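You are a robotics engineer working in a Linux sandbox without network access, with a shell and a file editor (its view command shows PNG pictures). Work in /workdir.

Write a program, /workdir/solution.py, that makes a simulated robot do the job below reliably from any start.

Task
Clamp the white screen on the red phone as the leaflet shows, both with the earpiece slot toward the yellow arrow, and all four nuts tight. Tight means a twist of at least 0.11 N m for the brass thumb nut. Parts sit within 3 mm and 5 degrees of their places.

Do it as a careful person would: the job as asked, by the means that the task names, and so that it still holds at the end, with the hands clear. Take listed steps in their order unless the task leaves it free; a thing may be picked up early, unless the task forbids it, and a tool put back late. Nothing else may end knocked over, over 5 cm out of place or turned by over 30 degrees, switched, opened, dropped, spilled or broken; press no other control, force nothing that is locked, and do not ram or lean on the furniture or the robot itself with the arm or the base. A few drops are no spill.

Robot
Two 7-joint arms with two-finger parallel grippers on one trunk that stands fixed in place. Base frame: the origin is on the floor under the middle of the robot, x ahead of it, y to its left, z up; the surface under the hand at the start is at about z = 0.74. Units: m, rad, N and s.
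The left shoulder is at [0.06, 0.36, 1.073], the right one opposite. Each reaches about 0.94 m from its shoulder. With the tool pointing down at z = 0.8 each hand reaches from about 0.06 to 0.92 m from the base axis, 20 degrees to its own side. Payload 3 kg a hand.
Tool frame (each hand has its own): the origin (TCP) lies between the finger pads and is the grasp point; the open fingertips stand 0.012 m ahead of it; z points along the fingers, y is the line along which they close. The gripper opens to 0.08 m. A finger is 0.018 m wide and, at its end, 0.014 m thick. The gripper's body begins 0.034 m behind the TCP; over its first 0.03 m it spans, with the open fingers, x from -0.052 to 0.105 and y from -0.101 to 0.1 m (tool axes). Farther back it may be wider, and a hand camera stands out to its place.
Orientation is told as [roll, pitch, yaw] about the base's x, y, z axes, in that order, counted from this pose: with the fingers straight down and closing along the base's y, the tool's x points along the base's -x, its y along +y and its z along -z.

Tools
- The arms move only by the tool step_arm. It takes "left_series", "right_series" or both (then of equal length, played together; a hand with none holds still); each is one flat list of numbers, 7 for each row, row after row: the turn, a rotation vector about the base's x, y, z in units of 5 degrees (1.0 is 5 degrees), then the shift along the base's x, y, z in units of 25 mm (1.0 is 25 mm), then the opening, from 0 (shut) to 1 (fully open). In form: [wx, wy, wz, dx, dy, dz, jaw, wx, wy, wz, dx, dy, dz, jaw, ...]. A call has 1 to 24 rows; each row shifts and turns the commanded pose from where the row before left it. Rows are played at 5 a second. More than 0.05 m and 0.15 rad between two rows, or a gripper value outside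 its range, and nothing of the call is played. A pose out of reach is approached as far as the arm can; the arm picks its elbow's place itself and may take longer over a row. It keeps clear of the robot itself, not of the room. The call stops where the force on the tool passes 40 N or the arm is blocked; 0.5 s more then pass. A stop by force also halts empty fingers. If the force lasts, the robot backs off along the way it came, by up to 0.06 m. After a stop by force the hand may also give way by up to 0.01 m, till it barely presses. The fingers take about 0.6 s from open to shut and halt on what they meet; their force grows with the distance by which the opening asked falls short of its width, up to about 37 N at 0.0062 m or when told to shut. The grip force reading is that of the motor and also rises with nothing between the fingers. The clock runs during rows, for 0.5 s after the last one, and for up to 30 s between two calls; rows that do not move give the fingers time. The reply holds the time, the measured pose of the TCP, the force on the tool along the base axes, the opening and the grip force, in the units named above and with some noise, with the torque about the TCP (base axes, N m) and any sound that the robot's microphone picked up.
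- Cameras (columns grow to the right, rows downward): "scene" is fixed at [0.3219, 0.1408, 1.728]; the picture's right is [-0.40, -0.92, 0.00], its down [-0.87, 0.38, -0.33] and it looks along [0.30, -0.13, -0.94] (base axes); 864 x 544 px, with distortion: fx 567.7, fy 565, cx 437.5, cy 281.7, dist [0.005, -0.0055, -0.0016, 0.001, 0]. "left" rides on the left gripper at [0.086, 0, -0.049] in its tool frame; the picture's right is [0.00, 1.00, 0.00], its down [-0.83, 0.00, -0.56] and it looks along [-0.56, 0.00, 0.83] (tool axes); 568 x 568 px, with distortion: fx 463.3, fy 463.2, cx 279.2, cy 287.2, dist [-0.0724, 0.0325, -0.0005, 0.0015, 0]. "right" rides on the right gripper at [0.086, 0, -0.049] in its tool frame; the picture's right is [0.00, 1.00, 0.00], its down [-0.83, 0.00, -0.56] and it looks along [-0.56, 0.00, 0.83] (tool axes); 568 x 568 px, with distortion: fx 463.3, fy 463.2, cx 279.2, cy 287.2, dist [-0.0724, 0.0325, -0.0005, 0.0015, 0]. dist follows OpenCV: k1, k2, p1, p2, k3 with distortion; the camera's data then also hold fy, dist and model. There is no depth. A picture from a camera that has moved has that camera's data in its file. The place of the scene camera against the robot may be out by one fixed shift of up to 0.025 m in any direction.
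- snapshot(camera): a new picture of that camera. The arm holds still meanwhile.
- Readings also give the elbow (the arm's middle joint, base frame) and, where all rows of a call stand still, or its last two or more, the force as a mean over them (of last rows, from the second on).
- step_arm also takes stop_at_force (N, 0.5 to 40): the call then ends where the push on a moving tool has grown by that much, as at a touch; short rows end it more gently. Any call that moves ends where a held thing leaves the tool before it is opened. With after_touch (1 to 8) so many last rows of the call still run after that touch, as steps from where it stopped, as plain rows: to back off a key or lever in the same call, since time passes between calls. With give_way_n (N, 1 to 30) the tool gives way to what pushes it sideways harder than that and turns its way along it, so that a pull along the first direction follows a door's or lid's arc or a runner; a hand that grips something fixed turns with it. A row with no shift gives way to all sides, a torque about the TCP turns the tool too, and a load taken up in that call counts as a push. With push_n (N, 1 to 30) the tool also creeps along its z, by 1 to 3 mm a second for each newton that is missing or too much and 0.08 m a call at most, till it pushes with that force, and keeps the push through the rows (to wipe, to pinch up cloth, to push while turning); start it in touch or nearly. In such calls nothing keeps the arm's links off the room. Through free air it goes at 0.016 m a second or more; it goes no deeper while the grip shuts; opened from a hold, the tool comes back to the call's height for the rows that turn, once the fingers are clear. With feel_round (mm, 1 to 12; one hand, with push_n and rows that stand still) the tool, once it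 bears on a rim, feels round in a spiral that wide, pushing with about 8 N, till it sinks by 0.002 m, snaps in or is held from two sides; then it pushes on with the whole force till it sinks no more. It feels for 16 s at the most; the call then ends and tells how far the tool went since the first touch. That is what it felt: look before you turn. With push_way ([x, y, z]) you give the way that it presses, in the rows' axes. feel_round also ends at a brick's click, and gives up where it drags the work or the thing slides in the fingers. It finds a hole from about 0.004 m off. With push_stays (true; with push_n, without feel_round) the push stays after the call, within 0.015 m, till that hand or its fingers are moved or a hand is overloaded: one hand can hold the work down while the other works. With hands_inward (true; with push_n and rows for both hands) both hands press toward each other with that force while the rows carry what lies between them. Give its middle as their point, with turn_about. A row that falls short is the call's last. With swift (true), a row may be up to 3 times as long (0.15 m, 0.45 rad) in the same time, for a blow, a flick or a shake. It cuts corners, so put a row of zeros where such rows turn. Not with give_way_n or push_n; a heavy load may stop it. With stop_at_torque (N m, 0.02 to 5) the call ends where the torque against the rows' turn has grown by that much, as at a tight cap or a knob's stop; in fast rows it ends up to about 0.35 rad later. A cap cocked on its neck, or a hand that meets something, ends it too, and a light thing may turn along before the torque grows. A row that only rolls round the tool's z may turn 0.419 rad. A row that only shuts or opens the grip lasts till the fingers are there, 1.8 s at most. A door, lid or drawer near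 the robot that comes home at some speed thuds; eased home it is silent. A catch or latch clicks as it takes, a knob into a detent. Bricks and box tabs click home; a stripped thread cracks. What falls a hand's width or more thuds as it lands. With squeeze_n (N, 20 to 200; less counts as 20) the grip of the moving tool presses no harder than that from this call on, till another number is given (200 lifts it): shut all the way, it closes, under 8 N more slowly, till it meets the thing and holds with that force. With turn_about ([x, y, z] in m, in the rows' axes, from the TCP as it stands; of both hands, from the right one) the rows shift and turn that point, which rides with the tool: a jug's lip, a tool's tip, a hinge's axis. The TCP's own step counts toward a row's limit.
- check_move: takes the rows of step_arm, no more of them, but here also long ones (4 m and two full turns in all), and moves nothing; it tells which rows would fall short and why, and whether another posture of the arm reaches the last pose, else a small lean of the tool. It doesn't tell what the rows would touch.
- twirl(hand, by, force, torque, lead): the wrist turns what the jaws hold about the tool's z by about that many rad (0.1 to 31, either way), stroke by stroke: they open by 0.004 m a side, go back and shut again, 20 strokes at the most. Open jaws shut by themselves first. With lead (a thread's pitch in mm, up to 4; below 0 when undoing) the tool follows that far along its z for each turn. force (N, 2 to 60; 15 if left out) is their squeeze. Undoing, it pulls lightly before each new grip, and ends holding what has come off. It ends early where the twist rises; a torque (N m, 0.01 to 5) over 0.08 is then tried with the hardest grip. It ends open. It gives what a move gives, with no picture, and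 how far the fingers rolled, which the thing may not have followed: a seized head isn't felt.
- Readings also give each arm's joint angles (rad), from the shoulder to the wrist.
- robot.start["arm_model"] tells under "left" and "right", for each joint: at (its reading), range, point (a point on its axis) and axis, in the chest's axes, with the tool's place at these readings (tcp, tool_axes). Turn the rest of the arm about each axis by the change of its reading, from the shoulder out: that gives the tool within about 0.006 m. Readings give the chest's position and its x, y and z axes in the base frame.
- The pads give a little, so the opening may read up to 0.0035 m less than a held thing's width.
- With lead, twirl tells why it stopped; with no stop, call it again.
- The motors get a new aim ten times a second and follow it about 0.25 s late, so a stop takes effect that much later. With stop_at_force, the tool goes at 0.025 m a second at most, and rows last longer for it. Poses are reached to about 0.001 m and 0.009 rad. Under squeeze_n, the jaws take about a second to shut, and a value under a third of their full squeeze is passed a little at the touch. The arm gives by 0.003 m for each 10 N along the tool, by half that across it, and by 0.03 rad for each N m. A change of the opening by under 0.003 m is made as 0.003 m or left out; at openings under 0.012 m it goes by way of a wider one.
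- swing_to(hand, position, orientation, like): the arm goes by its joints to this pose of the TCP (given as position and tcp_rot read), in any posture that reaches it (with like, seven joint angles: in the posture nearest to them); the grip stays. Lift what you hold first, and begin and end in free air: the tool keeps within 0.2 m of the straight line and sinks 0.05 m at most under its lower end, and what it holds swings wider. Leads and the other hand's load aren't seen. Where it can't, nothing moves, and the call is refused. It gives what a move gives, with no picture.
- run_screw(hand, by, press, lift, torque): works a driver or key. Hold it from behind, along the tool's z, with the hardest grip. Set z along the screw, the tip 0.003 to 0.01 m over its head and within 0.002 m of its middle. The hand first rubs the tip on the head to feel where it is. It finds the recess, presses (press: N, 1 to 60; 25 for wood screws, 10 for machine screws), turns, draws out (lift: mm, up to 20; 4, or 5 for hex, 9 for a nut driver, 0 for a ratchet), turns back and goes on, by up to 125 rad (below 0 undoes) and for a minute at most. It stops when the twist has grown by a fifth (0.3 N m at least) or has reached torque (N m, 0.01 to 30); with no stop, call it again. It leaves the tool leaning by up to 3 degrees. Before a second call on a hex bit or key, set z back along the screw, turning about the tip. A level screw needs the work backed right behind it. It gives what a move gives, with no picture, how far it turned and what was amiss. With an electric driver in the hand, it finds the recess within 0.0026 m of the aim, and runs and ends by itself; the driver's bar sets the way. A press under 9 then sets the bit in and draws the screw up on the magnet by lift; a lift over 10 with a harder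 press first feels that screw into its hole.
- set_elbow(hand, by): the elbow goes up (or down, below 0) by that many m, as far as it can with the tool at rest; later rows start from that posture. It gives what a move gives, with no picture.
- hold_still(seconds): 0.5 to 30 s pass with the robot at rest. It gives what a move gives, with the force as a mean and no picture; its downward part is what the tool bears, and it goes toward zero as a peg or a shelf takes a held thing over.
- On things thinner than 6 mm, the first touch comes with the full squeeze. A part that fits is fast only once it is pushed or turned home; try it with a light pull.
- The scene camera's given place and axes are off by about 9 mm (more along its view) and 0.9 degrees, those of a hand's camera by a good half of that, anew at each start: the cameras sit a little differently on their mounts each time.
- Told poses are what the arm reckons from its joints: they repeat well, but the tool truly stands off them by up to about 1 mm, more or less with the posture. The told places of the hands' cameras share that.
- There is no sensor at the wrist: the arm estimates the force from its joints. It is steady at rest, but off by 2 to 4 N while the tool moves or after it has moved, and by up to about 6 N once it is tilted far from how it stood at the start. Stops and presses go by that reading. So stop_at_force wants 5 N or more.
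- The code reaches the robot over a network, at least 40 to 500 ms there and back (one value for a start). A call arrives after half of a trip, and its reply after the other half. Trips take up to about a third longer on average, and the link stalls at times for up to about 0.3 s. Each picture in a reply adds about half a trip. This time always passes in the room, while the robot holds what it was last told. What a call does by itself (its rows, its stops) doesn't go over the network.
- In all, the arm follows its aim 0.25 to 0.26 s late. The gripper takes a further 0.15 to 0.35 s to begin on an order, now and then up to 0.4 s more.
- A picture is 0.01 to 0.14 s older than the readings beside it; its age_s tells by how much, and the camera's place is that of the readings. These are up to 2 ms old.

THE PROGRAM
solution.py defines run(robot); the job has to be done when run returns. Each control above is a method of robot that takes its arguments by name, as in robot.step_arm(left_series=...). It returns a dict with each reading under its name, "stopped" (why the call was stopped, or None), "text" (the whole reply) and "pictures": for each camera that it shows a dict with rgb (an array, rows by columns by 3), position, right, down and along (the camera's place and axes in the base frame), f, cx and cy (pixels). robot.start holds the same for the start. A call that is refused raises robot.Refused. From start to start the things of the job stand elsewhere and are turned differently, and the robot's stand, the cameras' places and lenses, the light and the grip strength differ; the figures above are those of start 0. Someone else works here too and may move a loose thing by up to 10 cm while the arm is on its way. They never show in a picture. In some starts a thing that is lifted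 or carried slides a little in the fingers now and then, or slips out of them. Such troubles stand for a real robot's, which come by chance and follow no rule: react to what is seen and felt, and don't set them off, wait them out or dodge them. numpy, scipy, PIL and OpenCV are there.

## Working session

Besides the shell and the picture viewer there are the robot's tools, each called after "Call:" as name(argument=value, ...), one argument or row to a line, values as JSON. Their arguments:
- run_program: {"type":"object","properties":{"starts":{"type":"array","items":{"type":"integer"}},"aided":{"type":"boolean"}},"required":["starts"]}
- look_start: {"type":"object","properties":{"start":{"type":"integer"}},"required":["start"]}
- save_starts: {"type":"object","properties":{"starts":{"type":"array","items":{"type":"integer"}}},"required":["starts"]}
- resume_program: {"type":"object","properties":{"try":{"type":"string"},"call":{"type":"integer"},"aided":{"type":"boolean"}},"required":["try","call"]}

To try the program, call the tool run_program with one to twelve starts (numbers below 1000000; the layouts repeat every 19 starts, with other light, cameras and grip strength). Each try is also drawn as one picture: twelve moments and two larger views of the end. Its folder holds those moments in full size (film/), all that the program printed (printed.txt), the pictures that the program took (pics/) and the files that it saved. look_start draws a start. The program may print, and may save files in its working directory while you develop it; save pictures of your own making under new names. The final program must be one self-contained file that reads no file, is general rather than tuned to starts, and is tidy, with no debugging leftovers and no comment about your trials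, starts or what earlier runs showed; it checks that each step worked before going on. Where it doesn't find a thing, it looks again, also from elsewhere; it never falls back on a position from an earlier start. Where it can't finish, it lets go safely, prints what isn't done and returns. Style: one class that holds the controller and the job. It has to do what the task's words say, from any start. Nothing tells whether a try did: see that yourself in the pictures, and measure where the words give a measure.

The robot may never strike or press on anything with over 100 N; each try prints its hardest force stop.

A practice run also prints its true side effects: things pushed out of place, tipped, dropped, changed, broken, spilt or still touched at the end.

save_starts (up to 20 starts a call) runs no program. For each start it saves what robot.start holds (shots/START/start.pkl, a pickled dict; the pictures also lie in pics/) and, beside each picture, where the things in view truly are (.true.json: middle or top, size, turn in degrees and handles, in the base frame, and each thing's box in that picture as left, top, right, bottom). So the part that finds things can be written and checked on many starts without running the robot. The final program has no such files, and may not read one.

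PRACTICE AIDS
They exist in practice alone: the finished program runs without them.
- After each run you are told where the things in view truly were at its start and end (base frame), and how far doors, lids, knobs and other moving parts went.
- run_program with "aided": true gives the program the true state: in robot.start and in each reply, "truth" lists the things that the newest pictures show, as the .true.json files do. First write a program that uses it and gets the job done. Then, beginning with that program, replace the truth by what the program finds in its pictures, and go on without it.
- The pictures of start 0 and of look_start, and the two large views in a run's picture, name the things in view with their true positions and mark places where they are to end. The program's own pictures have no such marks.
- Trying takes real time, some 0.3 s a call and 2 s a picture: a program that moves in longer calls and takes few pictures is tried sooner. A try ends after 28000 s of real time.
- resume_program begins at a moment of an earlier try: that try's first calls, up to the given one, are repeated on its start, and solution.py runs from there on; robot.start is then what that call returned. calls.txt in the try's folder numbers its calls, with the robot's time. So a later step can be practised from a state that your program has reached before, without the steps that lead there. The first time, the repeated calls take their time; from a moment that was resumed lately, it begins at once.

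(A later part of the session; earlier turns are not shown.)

Call:
run_program(
  starts=[1,2,3,8,16,18,5,27,13,4,14,7],
  aided=true,
)

```text
start 1: the program ran to its end; ended at 1936 s after 643 calls; force stops 0; side effects: none; picture: runs/019_start1/film.png
truly, at the start (base frame, m): green rubber pad middle [0.759, 0.355, 0.756], turned -90.0 degrees; red phone body middle [0.659, -0.055, 0.758], turned -90.0 degrees; white phone screen middle [0.659, 0.355, 0.756], turned -90.0 degrees; orange rubber pad middle [0.759, -0.055, 0.756], turned -90.0 degrees; aluminium pressure plate middle [0.859, 0.355, 0.758], turned -90.0 degrees; black clamp bar middle [0.873, -0.077, 0.75], turned 175.0 degrees; black clamp bar middle [0.818, -0.178, 0.75], turned 177.0 degrees; brass thumb nut middle [0.615, 0.105, 0.753], turned 0.0 degrees; brass thumb nut middle [0.863, 0.107, 0.753], turned 28.0 degrees; brass thumb nut middle [0.683, 0.232, 0.753], turned 41.0 degrees; brass thumb nut middle [0.58, -0.004, 0.751], turned 95.0 degrees; red lead middle [0.452, -0.612, 0.742]; blue lead middle [0.453, -0.496, 0.742]; red slim plug middle [0.557, -0.586, 0.744], turned -90.0 degrees; blue wide plug middle [0.558, -0.522, 0.744], turned -90.0 degrees; red wide plug middle [0.558, -0.638, 0.744], turned -90.0 degrees
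truly, at the end (base frame, m): green rubber pad middle [0.767, 0.15, 0.762], turned -90.0 degrees; red phone body middle [0.768, 0.15, 0.769], turned -90.0 degrees; orange rubber pad middle [0.768, 0.149, 0.777], turned -90.0 degrees; aluminium pressure plate middle [0.768, 0.15, 0.784], turned -90.0 degrees; black clamp bar middle [0.768, 0.113, 0.792], turned 90.0 degrees; black clamp bar middle [0.768, 0.185, 0.792], turned -90.0 degrees; brass thumb nut middle [0.725, 0.186, 0.804], turned 39.0 degrees; brass thumb nut middle [0.725, 0.114, 0.804], turned 52.0 degrees; brass thumb nut middle [0.809, 0.114, 0.804], turned 40.0 degrees; brass thumb nut middle [0.809, 0.186, 0.804], turned 41.0 degrees; red lead middle [0.452, -0.612, 0.742]; blue lead middle [0.453, -0.496, 0.742]; red slim plug middle [0.557, -0.586, 0.744], turned -90.0 degrees; red wide plug middle [0.558, -0.638, 0.744], turned -90.0 degrees; blue wide plug middle [0.558, -0.522, 0.744], turned -90.0 degrees; white wide plug middle [0.558, -0.702, 0.744], turned -90.0 degrees
end t 1936.0 cpu 107

start 2: the program ran to its end; ended at 1843 s after 479 calls; force stops 0; side effects: none; picture: runs/019_start2/film.png
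truly, at the start (base frame, m): green rubber pad middle [0.659, 0.255, 0.756], turned -90.0 degrees; red phone body middle [0.559, -0.155, 0.758], turned -90.0 degrees; white phone screen middle [0.559, 0.255, 0.756], turned -90.0 degrees; orange rubber pad middle [0.659, -0.155, 0.756], turned -90.0 degrees; aluminium pressure plate middle [0.759, 0.255, 0.758], turned -90.0 degrees; black clamp bar middle [0.684, -0.274, 0.75], turned -90.0 degrees; black clamp bar middle [0.489, -0.224, 0.748], turned 12.0 degrees; brass thumb nut middle [0.773, 0.093, 0.753], turned 6.0 degrees; brass thumb nut middle [0.486, 0.042, 0.75], turned 80.0 degrees; brass thumb nut middle [0.556, 0.087, 0.753], turned -108.0 degrees; brass thumb nut middle [0.79, -0.236, 0.754], turned -140.0 degrees; blue screen clamp middle [0.669, 0.05, 0.777], turned -90.0 degrees; grey work board middle [0.759, 0.05, 0.747], turned -90.0 degrees; leaflet middle [0.918, 0.05, 0.879], turned -90.0 degrees; black barrel plug middle [0.458, -0.454, 0.745], turned -90.0 degrees
truly, at the end (base frame, m): green rubber pad middle [0.668, 0.05, 0.762], turned -90.0 degrees; red phone body middle [0.668, 0.05, 0.769], turned -90.0 degrees; white phone screen middle [0.668, 0.05, 0.773], turned -90.0 degrees; orange rubber pad middle [0.668, 0.049, 0.777], turned -90.0 degrees; aluminium pressure plate middle [0.668, 0.05, 0.784], turned -90.0 degrees; black clamp bar middle [0.667, 0.013, 0.792], turned -90.0 degrees; black clamp bar middle [0.667, 0.087, 0.792], turned 90.0 degrees; brass thumb nut middle [0.71, 0.086, 0.804], turned 13.0 degrees; brass thumb nut middle [0.709, 0.014, 0.804], turned -123.0 degrees; brass thumb nut middle [0.625, 0.014, 0.804], turned 148.0 degrees; brass thumb nut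 middle [0.626, 0.086, 0.804], turned 144.0 degrees; blue screen clamp middle [0.667, 0.05, 0.777], turned -90.0 degrees; grey work board middle [0.759, 0.05, 0.747], turned -90.0 degrees; blue wide plug middle [0.458, -0.622, 0.744], turned -90.0 degrees; blue slim plug middle [0.457, -0.57, 0.744], turned -90.0 degrees; leaflet middle [0.918, 0.05, 0.879], turned -90.0 degrees
the nut slipped out
the left arm fell short
the left arm fell short
the left arm fell short
the left arm fell short
the left arm fell short
stopped, since the hand does not come free; not done: tightening the nuts
not done: clearing the hands, since the left arm fell short
end t 1842.7 cpu 86

start 3: the program ran to its end; ended at 2066 s after 524 calls; force stops 0; side effects: none; picture: runs/019_start3/film.png
truly, at the start (base frame, m): green rubber pad middle [0.659, 0.305, 0.756], turned -90.0 degrees; red phone body middle [0.559, -0.105, 0.758], turned -90.0 degrees; white phone screen middle [0.559, 0.305, 0.756], turned -90.0 degrees; orange rubber pad middle [0.659, -0.105, 0.756], turned -90.0 degrees; aluminium pressure plate middle [0.759, 0.305, 0.758], turned -90.0 degrees; black clamp bar middle [0.761, -0.075, 0.75], turned -90.0 degrees; black clamp bar middle [0.731, -0.167, 0.75], turned -23.0 degrees; brass thumb nut middle [0.753, 0.105, 0.753], turned 96.0 degrees; brass thumb nut middle [0.571, 0.159, 0.753], turned -37.0 degrees; brass thumb nut middle [0.754, 0.054, 0.753], turned -70.0 degrees; brass thumb nut middle [0.492, -0.117, 0.75], turned 151.0 degrees; blue screen clamp middle [0.669, 0.1, 0.777], turned -90.0 degrees; grey work board middle [0.759, 0.1, 0.747], turned -90.0 degrees
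truly, at the end (base frame, m): green rubber pad middle [0.667, 0.099, 0.762], turned -91.0 degrees; red phone body middle [0.668, 0.099, 0.769], turned -91.0 degrees; orange rubber pad middle [0.668, 0.099, 0.777], turned -91.0 degrees; aluminium pressure plate middle [0.667, 0.099, 0.784], turned -91.0 degrees; black clamp bar middle [0.666, 0.063, 0.792], turned -91.0 degrees; black clamp bar middle [0.668, 0.135, 0.792], turned -91.0 degrees; brass thumb nut middle [0.625, 0.064, 0.804], turned 68.0 degrees; brass thumb nut middle [0.71, 0.135, 0.804], turned -39.0 degrees; brass thumb nut middle [0.626, 0.136, 0.804], turned 95.0 degrees; brass thumb nut middle [0.709, 0.063, 0.804], turned 156.0 degrees; blue wide plug middle [0.458, -0.572, 0.744], turned -90.0 degrees; red slim plug middle [0.457, -0.636, 0.744], turned -90.0 degrees; blue slim plug middle [0.457, -0.52, 0.744], turned -90.0 degrees; blue lead middle [0.352, -0.546, 0.742]; red wide plug middle [0.458, -0.688, 0.744], turned -90.0 degrees; red lead middle [0.352, -0.662, 0.742]
end t 2065.4 cpu 94

start 8: the program ran to its end; ended at 1986 s after 602 calls; force stops 0; side effects: none; picture: runs/019_start8/film.png
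truly, at the start (base frame, m): green rubber pad middle [0.659, 0.155, 0.756], turned -90.0 degrees; red phone body middle [0.559, -0.255, 0.758], turned -90.0 degrees; white phone screen middle [0.559, 0.155, 0.756], turned -90.0 degrees; orange rubber pad middle [0.659, -0.255, 0.756], turned -90.0 degrees; aluminium pressure plate middle [0.759, 0.155, 0.758], turned -90.0 degrees; black clamp bar middle [0.77, -0.14, 0.75], turned 24.0 degrees; black clamp bar middle [0.787, -0.309, 0.75], turned 117.0 degrees; brass thumb nut middle [0.68, 0.253, 0.753], turned 72.0 degrees; brass thumb nut middle [0.768, 0.006, 0.753], turned -113.0 degrees; brass thumb nut middle [0.468, -0.066, 0.747], turned -115.0 degrees; brass thumb nut middle [0.765, -0.244, 0.753], turned -160.0 degrees; blue screen clamp middle [0.669, -0.05, 0.777], turned -90.0 degrees; grey work board middle [0.759, -0.05, 0.747], turned -90.0 degrees
truly, at the end (base frame, m): green rubber pad middle [0.668, -0.05, 0.762], turned -90.0 degrees; red phone body middle [0.668, -0.05, 0.769], turned -90.0 degrees; white phone screen middle [0.669, -0.051, 0.774], turned -90.0 degrees; orange rubber pad middle [0.667, -0.05, 0.778], turned -90.0 degrees; aluminium pressure plate middle [0.667, -0.049, 0.784], turned -90.0 degrees; black clamp bar middle [0.667, -0.085, 0.792], turned -90.0 degrees; black clamp bar middle [0.667, -0.014, 0.792], turned 90.0 degrees; brass thumb nut middle [0.626, -0.086, 0.804], turned 110.0 degrees; brass thumb nut middle [0.71, -0.014, 0.804], turned -127.0 degrees; brass thumb nut middle [0.71, -0.086, 0.804], turned -170.0 degrees; brass thumb nut middle [0.626, -0.014, 0.804], turned 147.0 degrees; black barrel plug middle [0.458, -0.606, 0.745], turned -90.0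 degrees; black barrel plug middle [0.458, -0.554, 0.745], turned -90.0 degrees; black lead middle [0.352, -0.58, 0.742]; blue slim plug middle [0.457, -0.67, 0.744], turned -90.0 degrees; blue lead middle [0.352, -0.696, 0.742]
the green pad slipped out
the screen does not go into its seat
the bar slipped out
end t 1986.4 cpu 132

start 16: the program ran to its end; ended at 1727 s after 517 calls; force stops 0; side effects: none; picture: runs/019_start16/film.png
truly, at the start (base frame, m): green rubber pad middle [0.659, 0.255, 0.756], turned -90.0 degrees; red phone body middle [0.559, -0.155, 0.758], turned -90.0 degrees; white phone screen middle [0.559, 0.255, 0.756], turned -90.0 degrees; orange rubber pad middle [0.659, -0.155, 0.756], turned -90.0 degrees; aluminium pressure plate middle [0.759, 0.255, 0.758], turned -90.0 degrees; black clamp bar middle [0.761, -0.125, 0.75], turned -90.0 degrees; black clamp bar middle [0.634, -0.266, 0.75], turned 94.0 degrees; brass thumb nut middle [0.554, 0.134, 0.753], turned 90.0 degrees; brass thumb nut middle [0.57, 0.073, 0.753], turned -2.0 degrees; brass thumb nut middle [0.511, 0.008, 0.753], turned -31.0 degrees; brass thumb nut middle [0.787, 0.088, 0.753], turned -28.0 degrees; blue screen clamp middle [0.669, 0.05, 0.777], turned -90.0 degrees; leaflet middle [0.918, 0.05, 0.879], turned -90.0 degrees; grey work board middle [0.759, 0.05, 0.747], turned -90.0 degrees
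truly, at the end (base frame, m): green rubber pad middle [0.667, 0.05, 0.762], turned -90.0 degrees; red phone body middle [0.668, 0.049, 0.769], turned -90.0 degrees; orange rubber pad middle [0.668, 0.05, 0.777], turned -90.0 degrees; aluminium pressure plate middle [0.668, 0.049, 0.784], turned -90.0 degrees; black clamp bar middle [0.667, 0.013, 0.792], turned -90.0 degrees; black clamp bar middle [0.667, 0.085, 0.792], turned 90.0 degrees; brass thumb nut middle [0.709, 0.013, 0.804], turned -35.0 degrees; brass thumb nut middle [0.71, 0.085, 0.804], turned 11.0 degrees; brass thumb nut middle [0.626, 0.085, 0.804], turned -101.0 degrees; brass thumb nut middle [0.625, 0.013, 0.804], turned -95.0 degrees; blue wide plug middle [0.458, -0.622, 0.744], turned -90.0 degrees; blue slim plug middle [0.457, -0.57, 0.744], turned -90.0 degrees; blue lead middle [0.352, -0.596, 0.742]; red slim plug middle [0.457, -0.686, 0.744], turned -90.0 degrees; black barrel plug middle [0.458, -0.506, 0.745], turned -90.0 degrees; red lead middle [0.352, -0.712, 0.742]
the nut is no longer where it was
the screen slipped out
end t 1727.0 cpu 95

start 18: the program ran to its end; ended at 1883 s after 528 calls; force stops 0; side effects: none; picture: runs/019_start18/film.png
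truly, at the start (base frame, m): green rubber pad middle [0.759, 0.305, 0.756], turned -90.0 degrees; red phone body middle [0.659, -0.105, 0.758], turned -90.0 degrees; white phone screen middle [0.659, 0.305, 0.756], turned -90.0 degrees; orange rubber pad middle [0.759, -0.105, 0.756], turned -90.0 degrees; aluminium pressure plate middle [0.859, 0.305, 0.758], turned -90.0 degrees; black clamp bar middle [0.867, -0.199, 0.75], turned -94.0 degrees; black clamp bar middle [0.862, -0.064, 0.75], turned 170.0 degrees; brass thumb nut middle [0.66, 0.139, 0.753], turned 39.0 degrees; brass thumb nut middle [0.605, 0.049, 0.753], turned -133.0 degrees; brass thumb nut middle [0.558, 0.101, 0.747], turned 62.0 degrees; brass thumb nut middle [0.602, -0.161, 0.753], turned 111.0 degrees; blue screen clamp middle [0.769, 0.1, 0.777], turned -90.0 degrees; black barrel plug middle [0.558, -0.404, 0.745], turned -90.0 degrees; black lead middle [0.452, -0.43, 0.742]
truly, at the end (base frame, m): green rubber pad middle [0.766, 0.1, 0.762], turned -91.0 degrees; red phone body middle [0.766, 0.099, 0.769], turned -91.0 degrees; orange rubber pad middle [0.766, 0.099, 0.777], turned -91.0 degrees; aluminium pressure plate middle [0.767, 0.1, 0.784], turned -91.0 degrees; black clamp bar middle [0.766, 0.135, 0.792], turned -91.0 degrees; black clamp bar middle [0.766, 0.064, 0.792], turned 89.0 degrees; brass thumb nut middle [0.809, 0.135, 0.804], turned 53.0 degrees; brass thumb nut middle [0.807, 0.063, 0.804], turned 130.0 degrees; brass thumb nut middle [0.725, 0.137, 0.804], turned 116.0 degrees; brass thumb nut middle [0.723, 0.065, 0.804], turned -170.0 degrees; blue lead middle [0.452, -0.546, 0.742]; red lead middle [0.452, -0.662, 0.742]; blue wide plug middle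 [0.558, -0.572, 0.744], turned -90.0 degrees; red slim plug middle [0.557, -0.636, 0.744], turned -90.0 degrees; blue slim plug middle [0.557, -0.52, 0.744], turned -90.0 degrees; red wide plug middle [0.558, -0.688, 0.744], turned -90.0 degrees
the bar is not in its seat
the fingers did not close on the nut
end t 1882.3 cpu 101

start 5: the program ran to its end; ended at 1832 s after 484 calls; force stops 1, the hardest at 40 N; side effects: none; picture: runs/019_start5/film.png
truly, at the start (base frame, m): green rubber pad middle [0.709, 0.205, 0.756], turned -90.0 degrees; red phone body middle [0.609, -0.205, 0.758], turned -90.0 degrees; white phone screen middle [0.609, 0.205, 0.756], turned -90.0 degrees; orange rubber pad middle [0.709, -0.205, 0.756], turned -90.0 degrees; aluminium pressure plate middle [0.809, 0.205, 0.758], turned -90.0 degrees; black clamp bar middle [0.898, -0.282, 0.75], turned -169.0 degrees; black clamp bar middle [0.78, -0.31, 0.75], turned -98.0 degrees; brass thumb nut middle [0.632, 0.084, 0.753], turned 110.0 degrees; brass thumb nut middle [0.604, 0.028, 0.753], turned 90.0 degrees; brass thumb nut middle [0.528, 0.001, 0.747], turned 81.0 degrees; brass thumb nut middle [0.823, -0.248, 0.753], turned 95.0 degrees; blue screen clamp middle [0.719, 0.0, 0.777], turned -90.0 degrees; black barrel plug middle [0.508, -0.504, 0.745], turned -90.0 degrees
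truly, at the end (base frame, m): green rubber pad middle [0.718, 0.0, 0.762], turned -90.0 degrees; red phone body middle [0.719, -0.001, 0.769], turned -90.0 degrees; orange rubber pad middle [0.718, -0.001, 0.777], turned -90.0 degrees; aluminium pressure plate middle [0.719, 0.0, 0.784], turned -90.0 degrees; black clamp bar middle [0.718, -0.037, 0.792], turned 90.0 degrees; black clamp bar middle [0.717, 0.035, 0.792], turned -90.0 degrees; brass thumb nut middle [0.676, -0.037, 0.804], turned 101.0 degrees; brass thumb nut middle [0.76, 0.035, 0.804], turned 112.0 degrees; brass thumb nut middle [0.76, -0.037, 0.804], turned 48.0 degrees; brass thumb nut middle [0.676, 0.035, 0.804], turned 34.0 degrees; blue lead middle [0.402, -0.646, 0.742]; black lead middle [0.402, -0.53, 0.742]; blue slim plug middle [0.507, -0.62, 0.744], turned -90.0 degrees; black barrel plug middle [0.508, -0.556, 0.745], turned -90.0 degrees; blue wide plug middle [0.508, -0.672, 0.744], turned -90.0 degrees; black barrel plug middle [0.508, -0.504, 0.745], turned -90.0 degrees
the fingers did not close on the bar
end t 1831.6 cpu 93

start 27: the program ran to its end; ended at 1817 s after 514 calls; force stops 0; side effects: none; picture: runs/019_start27/film.png
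truly, at the start (base frame, m): green rubber pad middle [0.659, 0.155, 0.756], turned -90.0 degrees; red phone body middle [0.559, -0.255, 0.758], turned -90.0 degrees; white phone screen middle [0.559, 0.155, 0.756], turned -90.0 degrees; orange rubber pad middle [0.659, -0.255, 0.756], turned -90.0 degrees; aluminium pressure plate middle [0.759, 0.155, 0.758], turned -90.0 degrees; black clamp bar middle [0.77, -0.14, 0.75], turned 24.0 degrees; black clamp bar middle [0.787, -0.309, 0.75], turned 117.0 degrees; brass thumb nut middle [0.68, 0.253, 0.753], turned 72.0 degrees; brass thumb nut middle [0.768, 0.006, 0.753], turned -113.0 degrees; brass thumb nut middle [0.468, -0.066, 0.747], turned -115.0 degrees; brass thumb nut middle [0.765, -0.244, 0.753], turned -160.0 degrees; blue screen clamp middle [0.669, -0.05, 0.777], turned -90.0 degrees; grey work board middle [0.759, -0.05, 0.747], turned -90.0 degrees
truly, at the end (base frame, m): green rubber pad middle [0.668, -0.051, 0.762], turned -89.0 degrees; red phone body middle [0.668, -0.05, 0.769], turned -90.0 degrees; orange rubber pad middle [0.668, -0.051, 0.777], turned -90.0 degrees; aluminium pressure plate middle [0.667, -0.05, 0.784], turned -90.0 degrees; black clamp bar middle [0.669, -0.086, 0.792], turned -89.0 degrees; black clamp bar middle [0.667, -0.015, 0.792], turned 91.0 degrees; brass thumb nut middle [0.626, -0.087, 0.804], turned 111.0 degrees; brass thumb nut middle [0.709, -0.014, 0.804], turned -125.0 degrees; brass thumb nut middle [0.71, -0.086, 0.804], turned -170.0 degrees; brass thumb nut middle [0.625, -0.015, 0.804], turned 144.0 degrees; black barrel plug middle [0.458, -0.606, 0.745], turned -90.0 degrees; black barrel plug middle [0.458, -0.554, 0.745], turned -90.0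 degrees; black lead middle [0.352, -0.58, 0.742]; blue slim plug middle [0.457, -0.67, 0.744], turned -90.0 degrees; blue lead middle [0.352, -0.696, 0.742]; blue wide plug middle [0.458, -0.722, 0.744], turned -90.0 degrees
the bar slipped out
the fingers did not close on the bar
end t 1817.2 cpu 168

start 13: the program ran to its end; ended at 1317 s after 662 calls; force stops 0; side effects: none; picture: runs/019_start13/film.png
truly, at the start (base frame, m): green rubber pad middle [0.659, 0.255, 0.756], turned -90.0 degrees; red phone body middle [0.559, -0.155, 0.758], turned -90.0 degrees; white phone screen middle [0.559, 0.255, 0.756], turned -90.0 degrees; orange rubber pad middle [0.659, -0.155, 0.756], turned -90.0 degrees; aluminium pressure plate middle [0.759, 0.255, 0.758], turned -90.0 degrees; black clamp bar middle [0.723, -0.116, 0.75], turned -177.0 degrees; black clamp bar middle [0.489, -0.234, 0.748], turned 178.0 degrees; brass thumb nut middle [0.768, 0.158, 0.753], turned -66.0 degrees; brass thumb nut middle [0.451, 0.148, 0.747], turned 26.0 degrees; brass thumb nut middle [0.569, 0.039, 0.753], turned 11.0 degrees; brass thumb nut middle [0.769, -0.236, 0.753], turned 47.0 degrees; blue screen clamp middle [0.669, 0.05, 0.777], turned -90.0 degrees; black lead middle [0.352, -0.48, 0.742]; grey work board middle [0.759, 0.05, 0.747], turned -90.0 degrees; blue slim plug middle [0.457, -0.57, 0.744], turned -90.0 degrees
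truly, at the end (base frame, m): green rubber pad middle [0.67, 0.05, 0.762], turned -90.0 degrees; red phone body middle [0.669, 0.05, 0.769], turned -90.0 degrees; orange rubber pad middle [0.669, 0.05, 0.777], turned -90.0 degrees; aluminium pressure plate middle [0.669, 0.05, 0.784], turned -90.0 degrees; black clamp bar middle [0.668, 0.086, 0.792], turned 90.0 degrees; black clamp bar middle [0.475, -0.051, 0.748], turned -179.0 degrees; brass thumb nut middle [0.768, 0.158, 0.753], turned -65.0 degrees; brass thumb nut middle [0.451, 0.148, 0.747], turned 26.0 degrees; brass thumb nut middle [0.569, 0.039, 0.753], turned 11.0 degrees; brass thumb nut middle [0.769, -0.236, 0.753], turned 47.0 degrees; blue wide plug middle [0.458, -0.622, 0.744], turned -90.0 degrees; blue slim plug middle [0.457, -0.57, 0.744], turned -90.0 degrees; blue lead middle [0.352, -0.596, 0.742]; red slim plug middle [0.457, -0.686, 0.744], turned -90.0 degrees; black barrel plug middle [0.458, -0.506, 0.745], turned -90.0 degrees; red lead middle [0.352, -0.712, 0.742]
stopped, since a bar could not be fitted; not done: fitting the bars, fitting the nuts, tightening the nuts
end t 1317.2 cpu 293

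start 4: the program ran to its end; ended at 704 s after 291 calls; force stops 1, the hardest at 40 N; side effects: none; picture: runs/019_start4/film.png
truly, at the start (base frame, m): green rubber pad middle [0.659, 0.205, 0.756], turned -90.0 degrees; red phone body middle [0.559, -0.205, 0.758], turned -90.0 degrees; white phone screen middle [0.559, 0.205, 0.756], turned -90.0 degrees; orange rubber pad middle [0.659, -0.205, 0.756], turned -90.0 degrees; aluminium pressure plate middle [0.759, 0.205, 0.758], turned -90.0 degrees; black clamp bar middle [0.781, -0.074, 0.75], turned 168.0 degrees; black clamp bar middle [0.811, -0.31, 0.75], turned -144.0 degrees; brass thumb nut middle [0.416, -0.05, 0.747], turned 88.0 degrees; brass thumb nut middle [0.768, 0.045, 0.753], turned -105.0 degrees; brass thumb nut middle [0.593, 0.118, 0.753], turned -169.0 degrees; brass thumb nut middle [0.492, -0.124, 0.75], turned 145.0 degrees; blue screen clamp middle [0.669, 0.0, 0.777], turned -90.0 degrees; grey work board middle [0.759, 0.0, 0.747], turned -90.0 degrees
truly, at the end (base frame, m): green rubber pad middle [0.67, 0.001, 0.762], turned -90.0 degrees; red phone body middle [0.669, 0.0, 0.769], turned -90.0 degrees; white phone screen middle [0.438, 0.125, 0.742], turned -90.0 degrees; orange rubber pad middle [0.659, -0.205, 0.756], turned -90.0 degrees; aluminium pressure plate middle [0.759, 0.205, 0.758], turned -90.0 degrees; black clamp bar middle [0.781, -0.074, 0.75], turned 168.0 degrees; black clamp bar middle [0.811, -0.31, 0.75], turned -144.0 degrees; brass thumb nut middle [0.416, -0.05, 0.747], turned 88.0 degrees; brass thumb nut middle [0.768, 0.045, 0.753], turned -105.0 degrees; brass thumb nut middle [0.593, 0.118, 0.753], turned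 -169.0 degrees; brass thumb nut middle [0.491, -0.124, 0.75], turned 145.0 degrees; blue slim plug middle [0.457, -0.62, 0.744], turned -90.0 degrees; black barrel plug middle [0.458, -0.556, 0.745], turned -90.0 degrees; blue wide plug middle [0.458, -0.672, 0.744], turned -90.0 degrees; blue lead middle [0.353, -0.646, 0.742]; black barrel plug middle [0.458, -0.504, 0.745], turned -90.0 degrees
the screen slipped out
the fingers did not close on the screen
stopped, since a screen could not be fitted; not done: fitting the screen, fitting the orange pad, fitting the plate, fitting the bars, fitting the nuts, tightening the nuts
end t 704.0 cpu 159

start 14: the program ran to its end; ended at 1752 s after 532 calls; force stops 0; side effects: none; picture: runs/019_start14/film.png
truly, at the start (base frame, m): green rubber pad middle [0.659, 0.255, 0.756], turned -90.0 degrees; red phone body middle [0.559, -0.155, 0.758], turned -90.0 degrees; white phone screen middle [0.559, 0.255, 0.756], turned -90.0 degrees; orange rubber pad middle [0.659, -0.155, 0.756], turned -90.0 degrees; aluminium pressure plate middle [0.759, 0.255, 0.758], turned -90.0 degrees; black clamp bar middle [0.773, -0.223, 0.75], turned -163.0 degrees; black clamp bar middle [0.488, -0.006, 0.744], turned -3.0 degrees; brass thumb nut middle [0.554, 0.134, 0.753], turned 90.0 degrees; brass thumb nut middle [0.562, 0.083, 0.753], turned 72.0 degrees; brass thumb nut middle [0.78, 0.005, 0.753], turned 116.0 degrees; brass thumb nut middle [0.543, -0.012, 0.753], turned -63.0 degrees; blue screen clamp middle [0.669, 0.05, 0.777], turned -90.0 degrees
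truly, at the end (base frame, m): green rubber pad middle [0.668, 0.05, 0.762], turned -89.0 degrees; red phone body middle [0.668, 0.049, 0.769], turned -89.0 degrees; orange rubber pad middle [0.668, 0.049, 0.777], turned -89.0 degrees; aluminium pressure plate middle [0.669, 0.049, 0.784], turned -89.0 degrees; black clamp bar middle [0.668, 0.013, 0.792], turned 91.0 degrees; black clamp bar middle [0.668, 0.085, 0.792], turned 91.0 degrees; brass thumb nut middle [0.711, 0.014, 0.804], turned -33.0 degrees; brass thumb nut middle [0.627, 0.013, 0.804], turned 102.0 degrees; brass thumb nut middle [0.71, 0.086, 0.804], turned 86.0 degrees; brass thumb nut middle [0.626, 0.085, 0.804], turned -130.0 degrees; blue wide plug middle [0.458, -0.622, 0.744], turned -90.0 degrees; blue slim plug middle [0.457, -0.57, 0.744], turned -90.0 degrees; blue lead middle [0.352, -0.596, 0.742]; red slim plug middle [0.457, -0.686, 0.744], turned -90.0 degrees; black barrel plug middle [0.458, -0.506, 0.745], turned -90.0 degrees; red lead middle [0.352, -0.712, 0.742]
the nut is not in its seat
end t 1752.2 cpu 110

start 7: the program ran to its end; ended at 1809 s after 525 calls; force stops 0; side effects: none; picture: runs/019_start7/film.png
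truly, at the start (base frame, m): green rubber pad middle [0.659, 0.205, 0.756], turned -90.0 degrees; red phone body middle [0.559, -0.205, 0.758], turned -90.0 degrees; white phone screen middle [0.559, 0.205, 0.756], turned -90.0 degrees; orange rubber pad middle [0.659, -0.205, 0.756], turned -90.0 degrees; aluminium pressure plate middle [0.759, 0.205, 0.758], turned -90.0 degrees; black clamp bar middle [0.761, -0.175, 0.75], turned -90.0 degrees; black clamp bar middle [0.814, -0.279, 0.75], turned -169.0 degrees; brass thumb nut middle [0.554, 0.084, 0.753], turned 90.0 degrees; brass thumb nut middle [0.781, 0.102, 0.753], turned 116.0 degrees; brass thumb nut middle [0.481, -0.049, 0.747], turned -166.0 degrees; brass thumb nut middle [0.7, -0.297, 0.753], turned -51.0 degrees; blue screen clamp middle [0.669, 0.0, 0.777], turned -90.0 degrees; grey work board middle [0.759, 0.0, 0.747], turned -90.0 degrees
truly, at the end (base frame, m): green rubber pad middle [0.668, 0.0, 0.762], turned -89.0 degrees; red phone body middle [0.668, -0.001, 0.769], turned -90.0 degrees; white phone screen middle [0.668, -0.001, 0.773], turned -90.0 degrees; orange rubber pad middle [0.668, 0.0, 0.777], turned -90.0 degrees; aluminium pressure plate middle [0.668, 0.0, 0.784], turned -90.0 degrees; black clamp bar middle [0.668, 0.036, 0.792], turned -90.0 degrees; black clamp bar middle [0.668, -0.037, 0.792], turned 90.0 degrees; brass thumb nut middle [0.626, -0.036, 0.804], turned -34.0 degrees; brass thumb nut middle [0.71, 0.036, 0.804], turned 104.0 degrees; brass thumb nut middle [0.71, -0.036, 0.804], turned 169.0 degrees; brass thumb nut middle [0.626, 0.036, 0.804], turned -108.0 degrees; blue screen clamp middle [0.668, 0.0, 0.777], turned -90.0 degrees; grey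 work board middle [0.759, 0.0, 0.747], turned -90.0 degrees; blue slim plug middle [0.457, -0.62, 0.744], turned -90.0 degrees; black barrel plug middle [0.458, -0.556, 0.745], turned -90.0 degrees; leaflet middle [0.918, 0.0, 0.879], turned -90.0 degrees
the left arm fell short
the left arm fell short
the left arm fell short
the left arm fell short
the left arm fell short
stopped, since the hand does not come free; not done: tightening the nuts
not done: clearing the hands, since the left arm fell short
end t 1808.5 cpu 70
```

```bash
cd /workdir; for s in 2 7; do echo == $s; grep -A200 "done: fitting the nuts" runs/019_start$s/trace.txt | cut -c1-200 | head -n 36; done; grep -c "unwind ->" runs/019_*/trace.txt | tr '\n' ' '
```

```text
== 2
   >>> done: fitting the nuts
 1616.6    fit follow_clamp clamp moved [ 1.6 -1.7 -0. ] [0.  0.  0.1] sup 0.58 pic 80
 1616.6  follow_clamp -> [1.6, -1.7, -0.0] yaw0.1 
 1622.8  lower -> 0.0 left tool [-33.3, -44.1, 66.5] yaw-90.1  gap 0.036 F[0.0, -0.1, 1.7] 
 1636.6  twirl -> (8, 0.2) (0.192, True) strokes 2 j7 0.304 left tool [-34.9, -43.9, 66.3] yaw-102.8  gap 0.0348 F[-0.1, 0.1, -0.5] TWIST
 1637.6  nut before  TRUE [-35, -45, 57] yaw161.0 tilt0 after  TRUE [-35, -45, 57] yaw145.0 tilt0
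 1641.9  lower -> 0.1 left tool [37.6, 40.0, 66.6] yaw-90.0  gap 0.0348 F[1.0, -0.2, 1.0] 
 1680.5  twirl -> (8, 0.2) (4.887, True) strokes 5 j7 -1.168 left tool [37.0, 40.5, 66.5] yaw164.8  gap 0.0353 F[1.3, -0.2, -0.2] TWIST
 1681.4  nut before  TRUE [37, 40, 57] yaw-108.0 tilt0 after  TRUE [37, 39, 57] yaw-123.0 tilt0
 1687.9  lower -> -0.4 left tool [38.7, -43.7, 66.1] yaw-90.0  gap 0.0353 F[0.3, -1.0, 1.1] 
 1701.7  twirl -> (8, 0.2) (0.035, True) strokes 2 j7 0.428 left tool [37.3, -43.8, 66.5] yaw-99.8  gap 0.0348 F[-1.1, -0.7, 0.0] TWIST
 1702.5  nut before  TRUE [37, -45, 57] yaw156.0 tilt0 after  TRUE [37, -45, 57] yaw148.0 tilt0
 1706.9  lower -> -0.4 left tool [-34.5, 40.5, 66.1] yaw-90.0  gap 0.0348 F[1.1, -0.3, 0.1] 
 1751.6  twirl -> (8, 0.2) (6.44, True) strokes 5 j7 -2.587 left tool [-34.8, 39.9, 66.7] yaw79.9  gap 0.0348 F[0.0, -0.3, 0.7] TWIST
 1752.5  nut before  TRUE [-35, 39, 57] yaw28.0 tilt0 after  TRUE [-35, 40, 57] yaw13.0 tilt0
 1756.6  lower -> 0.1 left tool [-34.2, -43.7, 66.6] yaw89.9  gap 0.0348 F[0.6, -1.0, -0.3] 
 1822.0  twirl -> (8, 0.2) (4.433, False) strokes 10 j7 -3.663 left tool [-36.1, -43.3, 68.3] yaw-5.6  gap 0.0365 F[-1.0, -0.1, -0.3] 
   >>> the left arm fell short
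 1824.6  recover left tool [-36.1, -43.3, 68.3] yaw-5.6  gap 0.0365 F[-1.0, -0.1, -0.3] 
 1825.8    set_gap -> 0.048: gap 0.0475 force 0.0
   >>> the left arm fell short
 1829.8    set_gap -> 0.058: gap 0.0586 force 0.1
   >>> the left arm fell short
 1833.8    set_gap -> 0.070: gap 0.0696 force 0.0
   >>> the left arm fell short
 1837.6    set_gap -> 0.081: gap 0.0797 force 0.0
   >>> the left arm fell short
 1840.1  recover RAISED LookupError('the hand does not come free') left tool [-36.1, -43.3, 68.3] yaw-5.6  gap 0.0797 F[-0.8, 0.0, -0.2] 
   >>> stopped, since the hand does not come free; not done: tightening the nuts
   >>> not done: clearing the hands, since the left arm fell short
== 7
   >>> done: fitting the nuts
 1557.3    fit follow_clamp clamp moved [ 0.9 -1.1  0. ] [ 0.  -0.   0.2] sup 0.52 pic 79
 1557.3  follow_clamp -> [0.9, -1.1, 0.0] yaw0.2 
 1564.4  lower -> -0.4 left tool [-34.3, -43.3, 66.1] yaw-89.6  gap 0.0358 F[-1.8, -2.0, 2.1] 
 1584.0  twirl -> (8, 0.2) (0.803, True) strokes 2 j7 0.599 left tool [-35.8, -43.4, 66.8] yaw-87.2  gap 0.037 F[-0.6, -1.7, 0.8] TWIST
 1584.9  nut before  TRUE [-35, -42, 58] yaw-94.0 tilt0 after  TRUE [-35, -42, 58] yaw-107.0 tilt0
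 1589.7  lower -> -0.1 left tool [36.5, 41.5, 66.4] yaw-89.5  gap 0.037 F[-1.1, -1.0, 1.0] 
 1605.5  twirl -> (8, 0.2) (0.803, True) strokes 2 j7 0.749 left tool [36.3, 41.5, 66.9] yaw-78.9  gap 0.037 F[-1.0, -1.7, 0.3] TWIST
 1606.4  nut before  TRUE [37, 42, 58] yaw-174.0 tilt0 after  TRUE [37, 42, 58] yaw171.0 tilt0
 1611.0  lower -> -0.0 left tool [37.6, -43.1, 66.5] yaw-90.0  gap 0.037 F[-0.1, -0.5, 2.4] 
 1624.6  twirl -> (8, 0.2) (0.035, True) strokes 2 j7 0.485 left tool [36.2, -42.9, 66.7] yaw-100.1  gap 0.0348 F[-1.0, 0.5, 1.4] TWIST
 1625.5  nut before  TRUE [36, -42, 58] yaw-22.0 tilt0 after  TRUE [36, -42, 58] yaw-33.0 tilt0
 1630.3  lower -> -0.5 left tool [-35.5, 41.0, 66.0] yaw-89.5  gap 0.0348 F[-1.2, -0.5, 1.3] 
 1647.3  twirl -> (8, 0.2) (0.035, True) strokes 2 j7 0.353 left tool [-35.6, 40.8, 66.7] yaw-98.5  gap 0.0348 F[-0.8, -1.5, 0.7] TWIST
 1648.2  nut before  TRUE [-35, 42, 58] yaw113.0 tilt0 after  TRUE [-35, 42, 58] yaw104.0 tilt0
 1652.8  lower -> -0.7 left tool [-35.1, -43.3, 65.8] yaw-89.9  gap 0.0348 F[-1.0, -0.3, 3.3] 
 1675.0  twirl -> (8, 0.2) (3.316, True) strokes 3 j7 -1.489 left tool [-35.5, -42.6, 67.6] yaw137.8  gap 0.0348 F[-0.5, -0.8, 1.1] TWIST
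 1676.0  nut before  TRUE [-36, -42, 58] yaw-107.0 tilt0 after  TRUE [-36, -42, 58] yaw-108.0 tilt0
 1681.5  lower -> -0.6 left tool [36.9, 40.3, 65.9] yaw90.1  gap 0.0348 F[-0.7, -1.3, 0.6] 
 1700.5  twirl -> (8, 0.2) (0.681, True) strokes 2 j7 -2.173 left tool [36.2, 41.6, 66.4] yaw100.9  gap 0.037 F[-2.2, -1.0, -0.1] TWIST
 1701.4  nut before  TRUE [37, 42, 58] yaw171.0 tilt0 after  TRUE [37, 42, 58] yaw169.0 tilt0
 1706.0  lower -> -0.4 left tool [37.4, -43.6, 66.1] yaw90.1  gap 0.037 F[-0.4, -0.2, 1.5] 
 1777.5  twirl -> (8, 0.2) (4.416, False) strokes 10 j7 -3.662 left tool [35.1, -42.3, 68.2] yaw-8.9  gap 0.036 F[-1.5, -1.2, 1.2] 
 1779.2  nut before  TRUE [36, -42, 58] yaw-33.0 tilt0 after  TRUE [36, -42, 58] yaw-34.0 tilt0
 1779.2  unwind [-0.309  1.576  1.51   1.525 -1.573  1.511 -3.644]
 1783.7  unwind RAISED RuntimeError('the left arm fell short') left tool [32.4, -43.3, 91.6] yaw-8.9  gap 0.036 F[0.5, -1.5, -0.6] 
   >>> the left arm fell short
 1783.7  recover left tool [32.4, -43.3, 91.6] yaw-8.9  gap 0.036 F[0.5, -1.5, -0.6] 
 1785.2    set_gap -> 0.047: gap 0.047 force 0.1
 1786.2      unwind [-0.321  1.606  1.539  1.539 -1.604  1.541 -3.643]
 1789.2      unwind RAISED RuntimeError('the left arm fell short') left tool [32.5, -43.3, 91.6] yaw-8.9  gap 0.047 F[0.4, -1.6, -0.5] 
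   >>> the left arm fell short
 1790.5    set_gap -> 0.058: gap 0.0581 force 0.0
 1791.4      unwind [-0.321  1.606  1.539  1.539 -1.604  1.541 -3.643]
 1794.4      unwind RAISED RuntimeError('the left arm fell short') left tool [32.5, -43.3, 91.6] yaw-8.9  gap 0.0581 F[0.4, -1.6, -0.5] 
   >>> the left arm fell short
runs/019_start1/trace.txt:0 runs/019_start13/trace.txt:7 runs/019_start14/trace.txt:0 runs/019_start16/trace.txt:0 runs/019_start18/trace.txt:0 runs/019_start2/trace.txt:0 runs/019_start27/trace.txt:0 runs/019_start3/trace.txt:0 runs/019_start4/trace.txt:0 runs/019_start5/trace.txt:0 runs/019_start7/trace.txt:0 runs/019_start8/trace.txt:0 
```

```bash
cd /workdir; ls; ls dev/src; wc -l dev/src/*; ls runs | tail -20
```

```text
dev
pics
runs
shots
solution.py
start0
a2_shapes.py
a_head.py
b_motion.py
c_view.py
d_fit.py
e_spot.py
f_measure.py
g_plan.py
h_job.py
   70 dev/src/a2_shapes.py
  211 dev/src/a_head.py
  260 dev/src/b_motion.py
   49 dev/src/c_view.py
   85 dev/src/d_fit.py
   92 dev/src/e_spot.py
  276 dev/src/f_measure.py
  254 dev/src/g_plan.py
  438 dev/src/h_job.py
 1735 total
016_start30
016_start32
016_start35
016_start37
016_start39
016_start40
017_start30
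018_start30
019_start1
019_start13
019_start14
019_start16
019_start18
019_start2
019_start27
019_start3
019_start4
019_start5
019_start7
019_start8
```

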